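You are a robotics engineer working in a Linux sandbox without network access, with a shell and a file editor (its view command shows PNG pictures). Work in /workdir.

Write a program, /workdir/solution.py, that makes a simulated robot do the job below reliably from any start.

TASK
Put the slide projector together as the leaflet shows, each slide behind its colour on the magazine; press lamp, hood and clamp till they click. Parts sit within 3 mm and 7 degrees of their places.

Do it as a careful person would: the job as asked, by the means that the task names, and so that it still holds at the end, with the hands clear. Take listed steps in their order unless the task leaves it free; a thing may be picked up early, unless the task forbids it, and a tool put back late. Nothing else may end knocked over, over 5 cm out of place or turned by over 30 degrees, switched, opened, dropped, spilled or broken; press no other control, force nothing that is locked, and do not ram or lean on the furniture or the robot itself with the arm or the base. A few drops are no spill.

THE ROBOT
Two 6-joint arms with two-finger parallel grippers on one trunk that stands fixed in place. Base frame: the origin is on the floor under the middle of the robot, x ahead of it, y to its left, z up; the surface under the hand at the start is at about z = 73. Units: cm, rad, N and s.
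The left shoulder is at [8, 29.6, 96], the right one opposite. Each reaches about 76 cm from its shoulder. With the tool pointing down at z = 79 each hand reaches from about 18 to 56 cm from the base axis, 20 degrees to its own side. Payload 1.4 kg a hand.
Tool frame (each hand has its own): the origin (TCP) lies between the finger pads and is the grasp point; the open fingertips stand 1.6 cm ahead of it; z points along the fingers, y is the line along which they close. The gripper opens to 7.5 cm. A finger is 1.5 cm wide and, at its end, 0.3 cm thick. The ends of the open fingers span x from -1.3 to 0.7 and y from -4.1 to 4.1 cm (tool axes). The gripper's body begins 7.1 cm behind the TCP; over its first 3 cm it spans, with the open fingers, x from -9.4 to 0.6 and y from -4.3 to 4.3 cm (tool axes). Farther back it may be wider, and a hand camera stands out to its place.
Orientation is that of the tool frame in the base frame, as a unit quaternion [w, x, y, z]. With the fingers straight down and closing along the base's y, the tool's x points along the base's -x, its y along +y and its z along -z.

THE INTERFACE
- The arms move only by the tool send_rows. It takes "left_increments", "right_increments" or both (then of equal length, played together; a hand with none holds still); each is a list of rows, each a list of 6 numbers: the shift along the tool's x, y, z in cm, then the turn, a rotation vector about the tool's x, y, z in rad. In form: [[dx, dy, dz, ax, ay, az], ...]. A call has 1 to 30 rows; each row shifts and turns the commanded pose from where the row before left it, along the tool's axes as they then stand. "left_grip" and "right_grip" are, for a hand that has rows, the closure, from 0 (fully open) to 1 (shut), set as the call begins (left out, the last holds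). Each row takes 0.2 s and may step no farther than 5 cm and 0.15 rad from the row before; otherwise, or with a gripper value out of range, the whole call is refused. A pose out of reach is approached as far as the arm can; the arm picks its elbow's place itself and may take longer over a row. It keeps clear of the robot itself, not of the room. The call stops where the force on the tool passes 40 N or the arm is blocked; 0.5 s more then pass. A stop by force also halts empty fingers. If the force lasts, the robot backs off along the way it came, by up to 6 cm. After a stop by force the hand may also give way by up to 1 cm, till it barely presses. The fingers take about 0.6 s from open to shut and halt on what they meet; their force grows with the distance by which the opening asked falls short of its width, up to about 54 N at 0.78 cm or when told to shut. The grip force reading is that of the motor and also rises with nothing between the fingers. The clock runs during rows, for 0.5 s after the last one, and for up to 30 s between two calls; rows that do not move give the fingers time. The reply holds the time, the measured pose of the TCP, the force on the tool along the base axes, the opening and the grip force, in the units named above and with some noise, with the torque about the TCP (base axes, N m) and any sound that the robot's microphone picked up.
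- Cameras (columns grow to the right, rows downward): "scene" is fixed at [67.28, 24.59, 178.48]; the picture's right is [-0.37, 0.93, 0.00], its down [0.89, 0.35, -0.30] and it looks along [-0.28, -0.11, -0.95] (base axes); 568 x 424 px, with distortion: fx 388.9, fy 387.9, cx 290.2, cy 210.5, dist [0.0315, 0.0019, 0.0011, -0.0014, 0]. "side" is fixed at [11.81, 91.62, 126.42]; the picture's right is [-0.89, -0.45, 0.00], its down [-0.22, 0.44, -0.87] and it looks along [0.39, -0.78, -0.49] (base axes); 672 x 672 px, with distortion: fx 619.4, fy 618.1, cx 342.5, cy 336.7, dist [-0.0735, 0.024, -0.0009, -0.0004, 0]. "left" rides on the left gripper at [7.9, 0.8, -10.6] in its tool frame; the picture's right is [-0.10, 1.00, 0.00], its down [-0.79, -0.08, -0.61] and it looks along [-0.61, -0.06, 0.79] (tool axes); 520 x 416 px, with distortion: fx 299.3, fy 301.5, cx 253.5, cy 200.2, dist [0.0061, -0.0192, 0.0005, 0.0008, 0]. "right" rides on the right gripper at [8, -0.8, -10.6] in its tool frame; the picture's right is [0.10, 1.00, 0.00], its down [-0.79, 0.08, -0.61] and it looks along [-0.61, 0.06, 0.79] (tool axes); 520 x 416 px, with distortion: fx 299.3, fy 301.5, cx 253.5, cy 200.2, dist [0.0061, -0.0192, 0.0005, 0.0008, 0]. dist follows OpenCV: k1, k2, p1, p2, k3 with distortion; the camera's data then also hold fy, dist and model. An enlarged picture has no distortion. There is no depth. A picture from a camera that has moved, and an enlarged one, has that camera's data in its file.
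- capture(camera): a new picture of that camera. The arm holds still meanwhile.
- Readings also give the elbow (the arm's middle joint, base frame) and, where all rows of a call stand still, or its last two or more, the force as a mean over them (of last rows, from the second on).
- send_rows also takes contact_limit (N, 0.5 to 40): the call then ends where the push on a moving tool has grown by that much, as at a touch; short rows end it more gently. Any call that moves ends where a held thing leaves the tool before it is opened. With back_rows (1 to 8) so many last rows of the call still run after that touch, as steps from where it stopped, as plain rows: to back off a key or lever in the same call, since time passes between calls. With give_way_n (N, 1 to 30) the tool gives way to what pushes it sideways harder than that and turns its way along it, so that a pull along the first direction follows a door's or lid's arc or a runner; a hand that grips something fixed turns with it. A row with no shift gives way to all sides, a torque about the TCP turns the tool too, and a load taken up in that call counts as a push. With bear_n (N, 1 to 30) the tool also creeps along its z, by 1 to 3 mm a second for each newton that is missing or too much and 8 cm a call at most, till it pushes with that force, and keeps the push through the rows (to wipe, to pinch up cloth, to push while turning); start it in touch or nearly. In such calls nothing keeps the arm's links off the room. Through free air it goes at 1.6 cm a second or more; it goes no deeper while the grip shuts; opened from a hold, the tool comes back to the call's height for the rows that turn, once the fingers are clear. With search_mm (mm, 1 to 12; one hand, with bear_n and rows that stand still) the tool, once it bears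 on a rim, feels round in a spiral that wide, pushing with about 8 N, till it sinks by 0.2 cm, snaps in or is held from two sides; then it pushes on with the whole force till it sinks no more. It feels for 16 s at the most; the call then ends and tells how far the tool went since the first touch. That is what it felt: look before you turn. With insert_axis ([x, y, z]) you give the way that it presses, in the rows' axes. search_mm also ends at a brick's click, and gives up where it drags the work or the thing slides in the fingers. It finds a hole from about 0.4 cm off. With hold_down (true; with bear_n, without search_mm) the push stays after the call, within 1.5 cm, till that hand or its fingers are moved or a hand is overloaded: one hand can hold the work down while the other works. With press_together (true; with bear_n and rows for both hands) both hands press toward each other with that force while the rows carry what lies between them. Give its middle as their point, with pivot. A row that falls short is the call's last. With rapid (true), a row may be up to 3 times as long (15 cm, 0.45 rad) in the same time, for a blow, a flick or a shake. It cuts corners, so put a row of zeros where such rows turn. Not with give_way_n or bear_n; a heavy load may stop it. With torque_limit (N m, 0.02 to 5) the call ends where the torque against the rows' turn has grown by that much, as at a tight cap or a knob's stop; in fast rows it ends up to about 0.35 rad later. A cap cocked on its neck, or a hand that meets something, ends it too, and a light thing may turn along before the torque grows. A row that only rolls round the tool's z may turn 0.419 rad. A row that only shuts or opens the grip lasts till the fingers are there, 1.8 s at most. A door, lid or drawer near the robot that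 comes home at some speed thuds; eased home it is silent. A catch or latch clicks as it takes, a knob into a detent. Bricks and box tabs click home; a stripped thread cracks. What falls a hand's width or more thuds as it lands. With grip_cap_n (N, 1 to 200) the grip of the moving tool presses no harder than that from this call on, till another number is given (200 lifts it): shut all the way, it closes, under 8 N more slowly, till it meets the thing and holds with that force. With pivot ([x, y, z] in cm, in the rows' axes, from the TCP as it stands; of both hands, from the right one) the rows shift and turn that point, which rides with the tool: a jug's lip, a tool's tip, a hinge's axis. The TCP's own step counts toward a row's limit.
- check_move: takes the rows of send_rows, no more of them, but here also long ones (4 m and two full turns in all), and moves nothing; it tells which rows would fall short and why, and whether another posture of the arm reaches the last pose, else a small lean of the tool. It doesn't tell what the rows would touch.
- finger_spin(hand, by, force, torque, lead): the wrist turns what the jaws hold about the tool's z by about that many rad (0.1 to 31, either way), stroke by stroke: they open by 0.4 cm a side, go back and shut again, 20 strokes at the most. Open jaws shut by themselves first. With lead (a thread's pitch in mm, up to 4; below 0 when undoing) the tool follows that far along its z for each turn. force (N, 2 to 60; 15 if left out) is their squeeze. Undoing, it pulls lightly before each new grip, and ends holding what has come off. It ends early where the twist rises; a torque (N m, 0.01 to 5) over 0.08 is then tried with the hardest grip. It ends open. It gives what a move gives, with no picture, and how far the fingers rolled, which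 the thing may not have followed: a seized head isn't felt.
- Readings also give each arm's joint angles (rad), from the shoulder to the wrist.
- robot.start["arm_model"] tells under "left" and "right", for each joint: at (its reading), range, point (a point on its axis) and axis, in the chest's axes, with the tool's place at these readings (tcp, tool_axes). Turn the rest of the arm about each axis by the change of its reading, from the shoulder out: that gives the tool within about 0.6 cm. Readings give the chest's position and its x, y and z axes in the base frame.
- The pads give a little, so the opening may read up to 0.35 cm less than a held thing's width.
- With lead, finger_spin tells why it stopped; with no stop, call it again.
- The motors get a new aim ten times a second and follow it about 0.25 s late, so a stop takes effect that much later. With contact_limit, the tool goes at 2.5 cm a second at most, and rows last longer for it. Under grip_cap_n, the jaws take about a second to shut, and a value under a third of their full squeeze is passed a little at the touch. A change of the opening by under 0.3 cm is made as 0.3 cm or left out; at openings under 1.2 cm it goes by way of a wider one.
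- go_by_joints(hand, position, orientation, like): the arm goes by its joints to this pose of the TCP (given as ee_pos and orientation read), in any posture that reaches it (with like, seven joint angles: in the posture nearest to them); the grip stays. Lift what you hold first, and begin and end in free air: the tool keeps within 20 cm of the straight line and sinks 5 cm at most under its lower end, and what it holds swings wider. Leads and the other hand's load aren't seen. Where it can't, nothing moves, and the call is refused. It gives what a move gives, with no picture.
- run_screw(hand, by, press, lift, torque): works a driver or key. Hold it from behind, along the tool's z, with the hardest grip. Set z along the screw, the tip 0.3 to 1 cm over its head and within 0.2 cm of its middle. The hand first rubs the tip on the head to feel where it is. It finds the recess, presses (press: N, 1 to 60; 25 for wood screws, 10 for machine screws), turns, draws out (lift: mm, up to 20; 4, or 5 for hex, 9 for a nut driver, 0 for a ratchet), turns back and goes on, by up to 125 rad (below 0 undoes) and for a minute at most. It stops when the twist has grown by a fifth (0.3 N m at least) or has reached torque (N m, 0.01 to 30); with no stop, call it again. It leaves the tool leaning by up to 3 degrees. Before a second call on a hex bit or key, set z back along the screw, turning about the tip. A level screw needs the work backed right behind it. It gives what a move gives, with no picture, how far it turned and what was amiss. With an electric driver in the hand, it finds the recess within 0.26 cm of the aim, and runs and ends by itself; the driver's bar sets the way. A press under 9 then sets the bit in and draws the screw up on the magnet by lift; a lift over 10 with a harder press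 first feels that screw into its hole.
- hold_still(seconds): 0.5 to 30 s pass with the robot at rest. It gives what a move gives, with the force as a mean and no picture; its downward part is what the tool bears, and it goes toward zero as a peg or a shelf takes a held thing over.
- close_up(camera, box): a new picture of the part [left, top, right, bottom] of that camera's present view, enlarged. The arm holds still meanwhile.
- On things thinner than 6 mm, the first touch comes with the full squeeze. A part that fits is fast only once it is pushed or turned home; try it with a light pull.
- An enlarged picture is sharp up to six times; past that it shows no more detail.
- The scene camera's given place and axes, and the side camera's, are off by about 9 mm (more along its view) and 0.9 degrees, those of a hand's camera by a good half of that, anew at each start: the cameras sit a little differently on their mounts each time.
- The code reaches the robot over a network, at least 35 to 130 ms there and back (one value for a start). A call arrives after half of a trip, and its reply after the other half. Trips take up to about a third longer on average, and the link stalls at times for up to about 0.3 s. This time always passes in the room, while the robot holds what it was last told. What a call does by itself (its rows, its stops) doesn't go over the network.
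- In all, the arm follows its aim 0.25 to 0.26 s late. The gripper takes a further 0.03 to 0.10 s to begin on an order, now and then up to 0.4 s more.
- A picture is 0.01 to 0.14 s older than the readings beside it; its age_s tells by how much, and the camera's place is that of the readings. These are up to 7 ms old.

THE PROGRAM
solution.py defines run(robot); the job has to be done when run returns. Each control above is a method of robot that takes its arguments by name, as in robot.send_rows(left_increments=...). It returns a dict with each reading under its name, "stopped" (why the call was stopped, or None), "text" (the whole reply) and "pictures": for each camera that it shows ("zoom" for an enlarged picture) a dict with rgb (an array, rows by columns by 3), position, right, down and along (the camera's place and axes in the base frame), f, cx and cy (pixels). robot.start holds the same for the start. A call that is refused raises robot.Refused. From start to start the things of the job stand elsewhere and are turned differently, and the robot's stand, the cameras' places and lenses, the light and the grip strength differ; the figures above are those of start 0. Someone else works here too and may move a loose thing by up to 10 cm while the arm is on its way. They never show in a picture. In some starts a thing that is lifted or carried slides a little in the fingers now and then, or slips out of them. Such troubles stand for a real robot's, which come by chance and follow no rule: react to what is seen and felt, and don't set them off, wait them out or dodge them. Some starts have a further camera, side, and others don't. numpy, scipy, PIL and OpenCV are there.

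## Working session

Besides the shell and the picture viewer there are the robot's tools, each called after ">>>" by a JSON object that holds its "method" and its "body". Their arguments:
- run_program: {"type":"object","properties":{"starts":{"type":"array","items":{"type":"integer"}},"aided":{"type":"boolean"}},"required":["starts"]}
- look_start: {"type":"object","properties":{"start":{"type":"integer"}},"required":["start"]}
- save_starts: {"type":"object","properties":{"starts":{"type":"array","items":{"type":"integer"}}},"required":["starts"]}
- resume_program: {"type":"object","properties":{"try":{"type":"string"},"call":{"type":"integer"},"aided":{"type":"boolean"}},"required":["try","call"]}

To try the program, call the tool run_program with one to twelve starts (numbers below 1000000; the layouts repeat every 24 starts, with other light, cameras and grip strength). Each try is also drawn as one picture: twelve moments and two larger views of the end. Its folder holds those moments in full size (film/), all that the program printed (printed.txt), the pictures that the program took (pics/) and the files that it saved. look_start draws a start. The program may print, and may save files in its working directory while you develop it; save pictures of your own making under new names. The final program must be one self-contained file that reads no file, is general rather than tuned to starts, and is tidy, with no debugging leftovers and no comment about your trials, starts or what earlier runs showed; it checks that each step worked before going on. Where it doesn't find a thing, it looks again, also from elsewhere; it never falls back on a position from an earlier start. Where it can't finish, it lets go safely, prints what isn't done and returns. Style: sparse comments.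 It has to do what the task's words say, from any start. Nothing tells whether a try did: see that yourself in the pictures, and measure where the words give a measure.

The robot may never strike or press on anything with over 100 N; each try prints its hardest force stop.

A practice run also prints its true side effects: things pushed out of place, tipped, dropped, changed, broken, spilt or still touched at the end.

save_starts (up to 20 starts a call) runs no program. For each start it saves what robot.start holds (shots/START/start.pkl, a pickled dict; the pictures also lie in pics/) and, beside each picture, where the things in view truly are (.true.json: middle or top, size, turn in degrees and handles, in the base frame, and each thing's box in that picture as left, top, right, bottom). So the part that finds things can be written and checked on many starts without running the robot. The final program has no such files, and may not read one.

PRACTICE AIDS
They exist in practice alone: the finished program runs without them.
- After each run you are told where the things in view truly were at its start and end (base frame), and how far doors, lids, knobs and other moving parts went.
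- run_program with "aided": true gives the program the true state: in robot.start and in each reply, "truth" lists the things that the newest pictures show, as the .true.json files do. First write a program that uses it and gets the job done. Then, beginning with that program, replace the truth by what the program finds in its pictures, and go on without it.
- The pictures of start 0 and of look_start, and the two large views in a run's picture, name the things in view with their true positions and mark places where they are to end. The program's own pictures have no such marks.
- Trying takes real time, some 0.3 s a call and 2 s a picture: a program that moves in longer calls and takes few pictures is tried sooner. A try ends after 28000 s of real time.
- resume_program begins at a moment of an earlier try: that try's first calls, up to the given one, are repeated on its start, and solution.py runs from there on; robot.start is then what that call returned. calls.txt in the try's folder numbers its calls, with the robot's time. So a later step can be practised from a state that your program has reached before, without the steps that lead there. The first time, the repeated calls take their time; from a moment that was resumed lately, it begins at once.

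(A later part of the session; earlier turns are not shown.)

```bash
cd /workdir && ls && wc -l src/*.py
```

```text
all24.sh
ba.py
build.py
build.sh
cams.pkl
col.py
dev.py
e1.py
e2.py
e3.py
e4.py
e5.py
exp_head.py
fk1.py
fk2.py
layout.txt
lib.py
m_clamp.py
m_fing.py
m_parts.py
m_proj.py
m_tray.py
m_win.py
mont.py
parts1.pkl
pics
proj1.pkl
runs
shots
solution.py
src
start0
t1.py
t10.py
t11.py
t2.py
t3.py
t4.py
t5.py
t6.py
t7.py
t8.py
t9.py
v
   212 src/act.py
    80 src/debug.py
    74 src/exp_base.py
   147 src/find.py
   226 src/job.py
   116 src/kin.py
   128 src/models.py
   148 src/models_param.py
   254 src/plan.py
   255 src/see.py
   148 src/shape.py
   316 src/world.py
  2104 total
```

```bash
cd /workdir && cat src/act.py src/job.py
```

```text
DOWN = np.diag([-1.0, 1, -1])
SIGHT = np.radians(29)
STILL = [0.0] * 6
SAFE = 1.4


class Trouble(Exception):
    """A step went otherwise than planned."""


def between(A, B, share):
    return frame(A[:3, :3] @ rot(rotvec(A[:3, :3].T @ B[:3, :3]), share), A[:3, 3] + share * (B[:3, 3] - A[:3, 3]))


def apart(A, B):
    d = difference(A, B)
    return np.linalg.norm(d[:3]), np.linalg.norm(d[3:])


def rows_through(poses, speed):
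    """Evenly paced rows along a chain of poses, slower at both ends."""
    lengths = np.array([max(d, 28 * a) for d, a in map(apart, poses, poses[1:])]) + 1e-6
    marks, total = np.concatenate([[0], np.cumsum(lengths)]), lengths.sum()
    rows, at, now = [], 0.0, poses[0]
    while at < total - 1e-9:
        at = min(at + min(speed, 0.8 + 0.5 * at, 0.5 + 0.4 * (total - at)), total)
        k = min(np.searchsorted(marks, at), len(lengths)) - 1
        then = between(poses[k], poses[k + 1], (at - marks[k]) / lengths[k])
        step, now = inv(now) @ then, then
        rows.append([*step[:3, 3].tolist(), *rotvec(step).tolist()])
    return rows


def leaning(yaw, tilt=0.0):
    """Fingers pointing down, then leant toward a heading, with the camera behind them."""
    return rot(EZ, yaw) @ rot(EY, -tilt) @ DOWN


def aimed(arm, point, yaw, zenith, distance):
    R = leaning(yaw, zenith - SIGHT)
    return frame(R, point - R @ (arm.mount[:3, 3] + distance * np.array([-np.sin(SIGHT), 0, np.cos(SIGHT)])))


def within_reach(arm, T):
    for _ in range(4):
        q, spare, _ = arm.solve(T)
        if spare < 0.5:
            T = raised(T, (0.55 - spare) * 1.2 * unit(arm.kin.base - apply(T, arm.kin.wrist)) * [1, 1, 0])
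    return np.clip(arm.solve(T)[0], arm.kin.range[:, 0] + 0.03, arm.kin.range[:, 1] - 0.03)


def skeleton(arm, q):
    joints, T = arm.axes(q)[1], arm.kin.forward(q)
    hand = apply(T, [(0, 0, 0), (0, 0, 4), (7, 0, -11), (-6, 0, -8), (-4.4, 0, -15)])
    return np.vstack([np.linspace(joints[2], joints[3], 4), joints[4], hand])


def gap(A, B):
    return np.linalg.norm(A.reshape(-1, 1, 3) - B.reshape(-1, 3), axis=-1).min()


class Body:
    """Moves the arms clear of all that is known, and looks through the cameras."""

    def __init__(self, robot):
        self.robot, self.world = robot, World(robot.start)
        self.arms, self.clicks = self.world.arms, 0

    def call(self, name, **arguments):
        reply = getattr(self.robot, name)(**arguments)
        for arm in self.arms:
            self.world.follow(arm, arm.take(reply))
        self.clicks += 'click' in reply['text']
        return reply

    def send(self, arm, rows, opening=None, **options):
        if opening is not None:
            options[arm.side + '_grip'] = float(np.clip(1 - opening / 7.5, 0, 1))
        for k in range(0, len(rows), 30):
            stopped = self.call('send_rows', **{arm.side + '_increments': rows[k:k + 30]}, **options)['stopped']
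            if stopped:
                return stopped

    def move(self, arm, poses, speed=1.5, **options):
        stopped = self.send(arm, rows_through([arm.read, *map(arm.reading, poses)], speed), **options)
        if stopped:
            raise Trouble(f'the {arm.side} arm was stopped: {stopped}')

    def settle(self, arm, T, within=0.04, tries=4):
        """Repeats a move until the soft joints have brought the tool there."""
        for _ in range(tries):
            distance, angle = apart(arm.pose, T)
            if distance < within and angle < 0.008 + 0.05 * within:
                break
            self.move(arm, [T])

    def load(self, arm):
        return next((t for t in self.world.things.values() if t.parent is arm), None)

    def room(self, arm, poses, opening, without=()):
        """The room that a hand and its load have at each of some poses."""
        load, points, room = self.load(arm), hand_at(opening), np.minimum(ROOM, 0.7)
        if load:
            skin = apply(load.local, load.model.skin(0.8))
            points, room = np.vstack([points, skin]), np.concatenate([room, np.zeros(len(skin))])
        return clearance(np.array(poses), points, room, self.world.scene([load, *without]), NEAR)

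    def clear_above(self, arm, T, opening):
        """The nearest pose over T with room enough to travel from."""
        poses = [arm.true(within_reach(arm, raised(T, h * EZ))) if h else T for h in np.arange(0, 16, 1.5)]
        room = self.room(arm, poses, opening)
        return poses[:np.argmax(np.minimum(room, SAFE + 0.2)) + 1]

    def route(self, arm, end, opening):
        """Joint angles along the lowest arch to a pose that leaves room all the way."""
        q0, q1 = arm.q, arm.solve(end)[0]
        count = int(max(np.abs(q1 - q0).max() / 0.08, apart(arm.pose, end)[0] / 2)) + 2
        line = [arm.true(q) for q in np.linspace(q0, q1, count)]
        low, high = sorted((line[0][2, 3], line[-1][2, 3]))
        ends, best = self.room(arm, [line[0], line[-1]], opening), None
        for level in (low, high, *(high + np.array([2, 4, 7, 10, 14, 20]))):
            heights = lambda T: np.arange(T[2, 3], level, 1.5)
            poses = [(line[0], z) for z in heights(line[0])] + [(T, max(T[2, 3], level)) for T in line] + [(line[-1], z) for z in heights(line[-1])[::-1]]
            way = [within_reach(arm, raised(T, (z - T[2, 3]) * EZ)) for T, z in poses]
            room = self.room(arm, [arm.true(q) for q in way], opening)
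            short = (np.minimum(SAFE, np.minimum(*[e + 0.3 * np.arange(len(way))[::s] for e, s in zip(ends - 0.25, (1, -1))])) - room).max()
            if best is None or short < best[0]:
                best = short, way
            if short <= 0:
                break
        if best[0] > SAFE - 0.3:
            raise Trouble(f'the {arm.side} arm has no free way')
        return best[1]

    def other(self, arm):
        return self.arms[arm is self.arms[0]]

    def travel(self, arm, end, opening=None):
        width = arm.opening if opening is None else opening
        way, other = self.route(arm, end, max(width, arm.opening)), self.other(arm)
        if gap(np.array([skeleton(arm, q) for q in way[::2] + way[-1:]]), skeleton(other, other.q)) < 16:
            self.park(other)
        self.move(arm, [*map(arm.true, way[1:-1]), end], 3.9, opening=opening)

    def park(self, arm):
        side = np.sign(arm.kin.base[1])
        T = frame(leaning(1.3 * side), [13, 56 * side, 102])
        if apart(arm.pose, T)[0] > 6:
            self.move(arm, [arm.true(q) for q in self.route(arm, T, arm.opening)[1:]], 3.9)

    def picture(self, arm, box):
        picture = self.robot.close_up(camera=arm.side, box=[int(v) for v in box])['pictures']['zoom']
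        self.world.follow(arm, pose_of(picture) @ inv(arm.mount))
        return View(picture, arm.camera.pose)

    def look(self, arm, point, radius):
        """A picture by a hand's camera that takes in a ball about a point."""
        lens, Q = arm.lens, apply(inv(arm.camera.pose), point)
        half = lens['size'] / 2 * np.clip(2 * radius * lens['f'] / Q[2] / lens['size'][1], 0.2, 0.8)
        middle = np.clip(Q[:2] / Q[2] * lens['f'] + [lens['cx'], lens['cy']], half, lens['size'] * [1, 0.81] - half)
        return self.picture(arm, [*(middle - half), *(middle + half)])

    def vantage(self, arm, point, distance, yaws, zeniths, extra=lambda T: 0.0):
        """The handiest of some poses from which a hand's camera sees a point."""
        T = np.array([aimed(arm, point, yaw, zenith, distance) for yaw in yaws for zenith in np.radians(zeniths)])
        cost = ease(arm, T, 0)
        k = np.flatnonzero(np.isfinite(cost))
        if len(k):
            cost[k] += np.where(self.room(arm, T[k], 7.5) > SAFE, [extra(P) for P in T[k]], np.inf)
        return T[cost.argmin()] if np.isfinite(cost.min()) else None

    def heading(self, arm, point):
        x, y = (point - arm.kin.base)[:2]
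        return np.arctan2(y, x)

    def overview(self):
        """The whole table in one sharp picture from the camera overhead."""
        for arm in self.arms:
            self.park(arm)
        wide = self.robot.capture(camera='scene')['pictures']['scene']
        view = View(wide, self.world.overhead.pose)
        table = np.array([[x, y, TOP + 1] for x in np.arange(24, 86, 2.0) for y in np.arange(-58, 72, 2.0)])
        uv = view.project(table)
        uv = uv[view.holds(uv, 0)]
        size = (view.size * view.f / np.median(view.depth(table)) / 9.5).astype(int)
        spaced = lambda values, k: np.clip(np.linspace(values.min(), values.max() - size[k], int(np.ptp(values) / (size[k] - 3)) + 1), 0, view.size[k] - size[k]).astype(int)
        corners = [(x, y) for y in spaced(uv[:, 1], 1) for x in spaced(uv[(uv[:, 1] >= y) & (uv[:, 1] <= y + size[1]), 0], 0)]
        tiles = [self.robot.close_up(camera='scene', box=[*map(int, c), *map(int, c + size)])['pictures']['zoom'] for c in corners]
        return Survey(View(stitch(wide, tiles), view.pose))

    def find_fingers(self, arm):
        """Learns how the camera sits on the hand from the open fingers."""
        world, view = self.world, self.picture(arm, np.repeat(arm.lens['size'][None], 2, 0).ravel() * [0.25, 0.31, 0.73, 0.79])
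        result = fit(view, finger_model(round(arm.opening, 2)), arm.pose, 2 * world.filter.doubt(world.seen_from(arm.camera, arm)) + BLUR)
        if result.support > 0.45:
            world.absorb(view, arm.camera, arm, result)
        return result.support > 0.45

    def get_bearings(self, arm):
        """Learns the errors of an arm from views of the projector and of the tray on its side."""
        world = self.world
        trays = sorted((t for t in world.things.values() if 'tray' in t.name), key=lambda t: np.linalg.norm(t.centre - arm.kin.base))
        inward = -np.sign(arm.kin.base[1])
        for thing, swing in [(world['projector'], 0), (world['projector'], 60), *[(tray, -45) for tray in trays[:1]]]:
            wish = self.heading(arm, thing.centre) + inward * np.radians(swing)
            T = self.vantage(arm, thing.centre, 33, wish + np.radians([0, 20, -20, 40, -40]), (30, 40, 50),
                             lambda T: 2 * abs(wrap(np.arctan2(-T[1, 0], -T[0, 0]) - wish)))
            if T is not None:
                self.travel(arm, T)
                world.observe(self.look(arm, thing.centre, 16), arm.camera)


class Seat:
    """Where a part belongs on its holder, and the heights over it at which to stop and look on the way in."""

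    def __init__(self, holder, place, stops, catch=None):
        self.holder, self.pose, self.stops, self.catch = holder, shift(place), stops, catch


def plate_seat(slot_name):
    return Seat('projector', (SLOTS[slot_name][0], AXIS_Y, AXIS_Z), (2.5,))


SEATS = {
    'lamp': Seat('projector', (SOCKET_X, AXIS_Y, 3.1), (1.8,), catch=(0, 0, 6.0)),
    'mirror': plate_seat('mirror'), 'condenser 1': plate_seat('rear'), 'condenser 2': plate_seat('front'), 'filter': plate_seat('filter'),
    'hood': Seat('projector', (HOOD_X, AXIS_Y, DECK), (6.6, 1.2), catch=(0, 0, 8.45)),
    'lens': Seat('projector', (CRADLE_X + LENS_OFFSET, AXIS_Y, AXIS_Z), (2.4,)),
    'clamp': Seat('projector', (CRADLE_X, AXIS_Y, 5.2), (2.6,), catch=(0, 0, 3.77)),
    'magazine': Seat('projector', (*WELL, DECK), (1.2,))}
GRIP = 30


class Job(Body):
    def goal(self, thing, seat):
        T = self.world[seat.holder].pose @ seat.pose
        return Station(thing.kind, [T @ S for S in ALIKE[thing.kind]], seat.stops[0] + 1, DROP_GAP)

    def inspect(self, arm, thing, point=None):
        view = self.look(arm, thing.centre if point is None else point, thing.model.radius + 3.5)
        return self.world.observe(view, arm.camera, thing)

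    def post_witness(self, worker, point, poses):
        """Sets the other hand where its camera sees a point from the side; returns that arm if it could."""
        arm, world = self.other(worker), self.world
        busy = np.array([skeleton(worker, q) for q in [worker.q, *worker.solve(np.array(poses))[0]]])
        own = unit((point - apply(poses[-1], worker.mount[:3, 3])) * [1, 1, 0])
        hidden = [(finger_model(round(worker.opening, 2)), poses[-1]), *world.scene([self.load(worker)])]
        targets = point + np.array([(x, y, z) for x in (-1.5, 1.5) for y in (-1.5, 1.5) for z in (-0.5, 1.5)])

        def cost(T):
            eye = apply(T, arm.mount[:3, 3])
            blocked = (cast(eye, unit(targets - eye), hidden)[0] < np.linalg.norm(targets - eye, axis=1) - 2.5).mean()
            crowded = gap(skeleton(arm, arm.solve(T)[0]), busy) < 19
            return np.inf if crowded else 3 * blocked + (unit((point - eye) * [1, 1, 0]) @ own) ** 2 + 0.5 * (apart(T, arm.pose)[0] > 12)

        T = self.vantage(arm, point, 50, self.heading(arm, point) + np.radians(np.arange(-60, 61, 15)), (45, 55), cost)
        seen = apply(inv(arm.pose) @ inv(frame()), point) - arm.mount[:3, 3]
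        in_view = unit(seen) @ [-np.sin(SIGHT), 0, np.cos(SIGHT)] > 0.985 and np.linalg.norm(seen) < 65
        if T is not None and not (in_view and cost(arm.pose) < cost(T)):
            self.travel(arm, T, 7.5)
        return arm if T is not None else None

    def approach(self, thing, seat):
        """Brings a hand over a part and plans again on what it sees there."""
        move = plan_moves(self.world, thing, self.goal(thing, seat))
        for _ in range(4):
            if not np.isfinite(move.cost):
                raise Trouble(f'no way to take the {thing.name}')
            arm, (T, opening) = self.arms[move.a], move.first.tool(move.a, move.g)
            self.travel(arm, self.clear_above(arm, raised(T, BACK_OFF * way_out(T)), opening)[-1], max(opening, 4.0))
            if not self.inspect(arm, thing).good:
                raise Trouble(f'the {thing.name} is not where it was')
            move = plan_moves(self.world, thing, self.goal(thing, seat), move)
            distance, angle = apart(T, move.first.tool(move.a, move.g)[0])
            if np.isfinite(move.cost) and self.arms[move.a] is arm and distance < 2 and angle < 0.3:
                return move
        raise Trouble(f'no steady view of the {thing.name}')

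    def pick(self, thing, move):
        world, arm, grasps = self.world, self.arms[move.a], move.first.grasps
        grasp, width, like = grasps.poses[move.g], grasps.widths[move.g], move.first.best[move.a, move.g]
        T, opening = move.first.tool(move.a, move.g)
        way = way_out(T)
        self.move(arm, [*self.clear_above(arm, raised(T, BACK_OFF * way), opening)[::-1], raised(T, 2.6 * way)], opening=opening)
        self.inspect(arm, thing)
        T = start_station(thing).poses[like] @ grasp
        self.settle(arm, raised(T, 2.0 * way), 0.06, 2)
        self.move(arm, [raised(T, 0.7 * way)], 0.8)
        self.settle(arm, T, 0.06, 3)
        if apart(arm.pose, T)[0] > 0.35:
            raise Trouble(f'the fingers met something at the {thing.name}')
        self.send(arm, [STILL] * 2, 0, grip_cap_n=GRIP)
        if not -0.45 < arm.opening - width < 0.3 or arm.opening < 0.08:
            self.send(arm, [STILL] * 2, max(opening, arm.opening + 0.6))
            raise Trouble(f'the fingers did not close on the {thing.name}')
        off = inv(arm.pose) @ T
        local = shift(off[0, 3], 0, off[2, 3]) @ turn(EY, rotvec(off)[1]) @ inv(grasp)
        lever = carry([0, 0, 0.7], local[:3, 3])
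        cov = both(arm.pose) @ lever @ spread([0.1, 0.03, 0.1], [1.2, 2, 1.2]) @ lever.T @ both(arm.pose).T
        world.put(thing.name, arm.pose @ local, cov, arm)
        arm.width = arm.opening
        self.move(arm, [raised(arm.pose, 2.2 * EZ)], 0.8)
        self.move(arm, self.clear_above(arm, arm.pose, arm.opening))

    def holding(self, arm, thing):
        if arm.opening < arm.width - min(0.5 * arm.width, 0.5):
            raise Trouble(f'the {thing.name} slipped out')

    def choose(self, arm, thing, station, width):
        """The best of a station's like poses for a part as it now lies in the hand, and the opening to let it go."""
        held = Station(thing.kind, station.poses, station.lift, DROP_GAP, grasps=Grasps([inv(thing.local)], [width], [0]))
        held.extra = np.array([0.15 * apart(T, thing.pose)[1] for T in held.poses])
        held.rate([arm], self.world.scene([thing]))
        return held.poses[held.best[0, 0]] if np.isfinite(held.cost[0, 0]) else None

    def set_in(self, arm, thing, pose, holder, stops, slack):
        """Lowers a held part to a pose under the eye of both cameras."""
        relative = inv(holder.pose) @ pose if holder else pose
        target = lambda: holder.pose @ relative if holder else relative
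        tool = lambda height, aside=(0, 0): raised(target(), [*aside, height]) @ inv(thing.local)
        height = lambda: thing.pose[2, 3] - target()[2, 3]
        stage = self.clear_above(arm, tool(stops[0] + 1), arm.opening)
        self.travel(arm, stage[-1])
        witness = self.post_witness(arm, apply(target(), thing.model.centre) + stops[-1] * EZ, stage[::-1] + [tool(0)])

        def watch():
            self.holding(arm, thing)
            fits = [self.inspect(eye, thing, (thing.centre + apply(target(), thing.model.centre)) / 2) for eye in (arm, witness) if eye]
            if not any(f.good for f in fits):
                raise Trouble(f'the {thing.name} is not seen in the hand')

        watch()
        for attempt in range(5):
            aside = 0.12 * min(attempt // 2, 1) * np.array([np.cos(2.1 * attempt), np.sin(2.1 * attempt)])
            for stop in stops if attempt == 0 else [s for s in stops if s > height()][-1:] + [s for s in stops if s <= height()]:
                self.move(arm, [tool(stop + 0.5)], 1.0)
                self.settle(arm, tool(stop), 0.08, 2)
                watch()
                self.settle(arm, tool(stop - 0.2, aside), 0.05, 2)
            for depth in np.linspace(stops[-1] - 0.2, -0.15, 4)[1:]:
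                self.move(arm, [tool(depth, aside)], 0.5)
                if height() > max(depth, 0) + 0.4:
                    break
            if height() < slack:
                return
        raise Trouble(f'the {thing.name} does not go in')

    def let_go(self, arm, thing, width, holder):
        world = self.world
        self.send(arm, [STILL] * 2, min(max(width, arm.opening) + 2 * DROP_GAP, 7.5))
        lever = carry(thing.centre, thing.pose[:3, 3])
        world.hand_over(thing, holder, lever @ spread(0.08, 2) @ lever.T)
        T = raised(arm.pose, BACK_OFF * way_out(arm.pose))
        self.move(arm, [raised(arm.pose, 2.5 * way_out(arm.pose)), *self.clear_above(arm, T, arm.opening)], 1.2)

    def misfit(self, thing, seat):
        """How far a part is from its seat, in cm and rad."""
        goal = self.world[seat.holder].pose @ seat.pose
        distance = np.linalg.norm(thing.centre - apply(goal, thing.model.centre))
        if thing.kind in ROUND:
            return distance, np.arccos(np.clip((thing.pose[:3, :3] @ ROUND[thing.kind]) @ goal[:3, :3] @ ROUND[thing.kind], -1, 1))
        return distance, min(apart(thing.pose, goal @ S)[1] for S in ALIKE[thing.kind])

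    def press(self, thing, seat):
        """Presses a part home with shut fingertips, harder and harder until it clicks."""
        world, point = self.world, lambda: apply(thing.pose, seat.catch)
        tips = np.array([(x, y, 1.5) for x in (-0.5, 0.7) for y in (-0.3, 0.3)])
        choices = []
        for arm in self.arms:
            out = self.heading(arm, point())
            for tilt in np.radians(np.arange(0, 46, 7.5)):
                for roll in np.radians(np.arange(-105, 106, 15)):
                    R = leaning(out, tilt) @ rot(EZ, roll)
                    depth = tips @ R[2]
                    tip = R @ np.average(tips, 0, np.exp(-(depth - depth.min()) / 0.15))
                    choices.append((arm, frame(R, -np.array([*tip[:2], depth.min()])), 2 * tilt))
        cost = np.array([ease(arm, raised(T, point())[None], 3)[0] + extra for arm, T, extra in choices])
        cost[clearance(np.array([raised(T, point() + 0.3 * EZ) for _, T, _ in choices]), hand_at(0), ROOM, world.scene([thing])) <= 0] = np.inf
        if not np.isfinite(cost.min()):
            raise Trouble(f'no way to press the {thing.name}')
        arm, T, _ = choices[cost.argmin()]
        tool = lambda height: raised(T, point() + height * EZ)
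        self.travel(arm, self.clear_above(arm, tool(2), 3.0)[-1], 3.0)
        self.inspect(arm, thing)
        self.move(arm, [tool(1.0)], opening=0)
        self.settle(arm, tool(0.4), 0.05, 3)
        clicks, pushed, rest = self.clicks, 0.0, arm.force[2]
        while self.clicks == clicks and pushed < 7 and arm.force[2] - rest < 33:
            step = (tool(0)[:3, 3] - arm.pose[:3, 3]) * [0.7, 0.7, 0] - 0.7 * EZ
            stopped = self.send(arm, [[*(step / 3 @ arm.pose[:3, :3]), 0, 0, 0]] * 3)
            pushed += 0.7
            if stopped:
                break
        sunk = tool(0.4)[2, 3] - arm.pose[2, 3]
        self.send(arm, [[*((pushed - sunk + 1.5) / 6 * EZ @ arm.pose[:3, :3]), 0, 0, 0]] * 6)
        self.move(arm, self.clear_above(arm, tool(3), 3.0), opening=3.0)
        return arm, self.clicks > clicks

    def fit_part(self, name, seat):
        world, thing = self.world, self.world[name]
        for _ in range(4):
            move = self.approach(thing, seat)
            arm, width, final = self.arms[move.a], move.first.grasps.widths[move.g], move.second.gaps[0] == DROP_GAP
            clicks = self.clicks
            self.pick(thing, move)
            pose = self.choose(arm, thing, move.second, width)
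            if pose is None:
                raise Trouble(f'no way to set the {name} down')
            holder = world[seat.holder] if final else None
            self.set_in(arm, thing, pose, holder, seat.stops if final else (1.0,), 0.7 if seat.catch else 0.3)
            self.let_go(arm, thing, width, holder)
            if final:
                if seat.catch and self.clicks == clicks:
                    arm, _ = self.press(thing, seat)
                for eye in (arm, self.other(arm)):
                    self.inspect(eye, thing)
                print(name, 'misfit', self.misfit(thing, seat), (inv(holder.pose) @ thing.pose)[:3, 3], self.clicks)
                return

    def run(self):
        world = self.world
        world.take_stock(self.overview())
        for arm in self.arms:
            self.find_fingers(arm)
            self.get_bearings(arm)
            self.park(arm)
        seats = SEATS | {c: Seat('magazine', (1.5 * (k - 3), 0, 2.875), (2.7,)) for k, c in enumerate(LABELS)}
        for name, seat in seats.items():
            self.fit_part(name, seat)
        for arm in self.arms:
            self.park(arm)


def run(robot):
    Job(robot).run()
```

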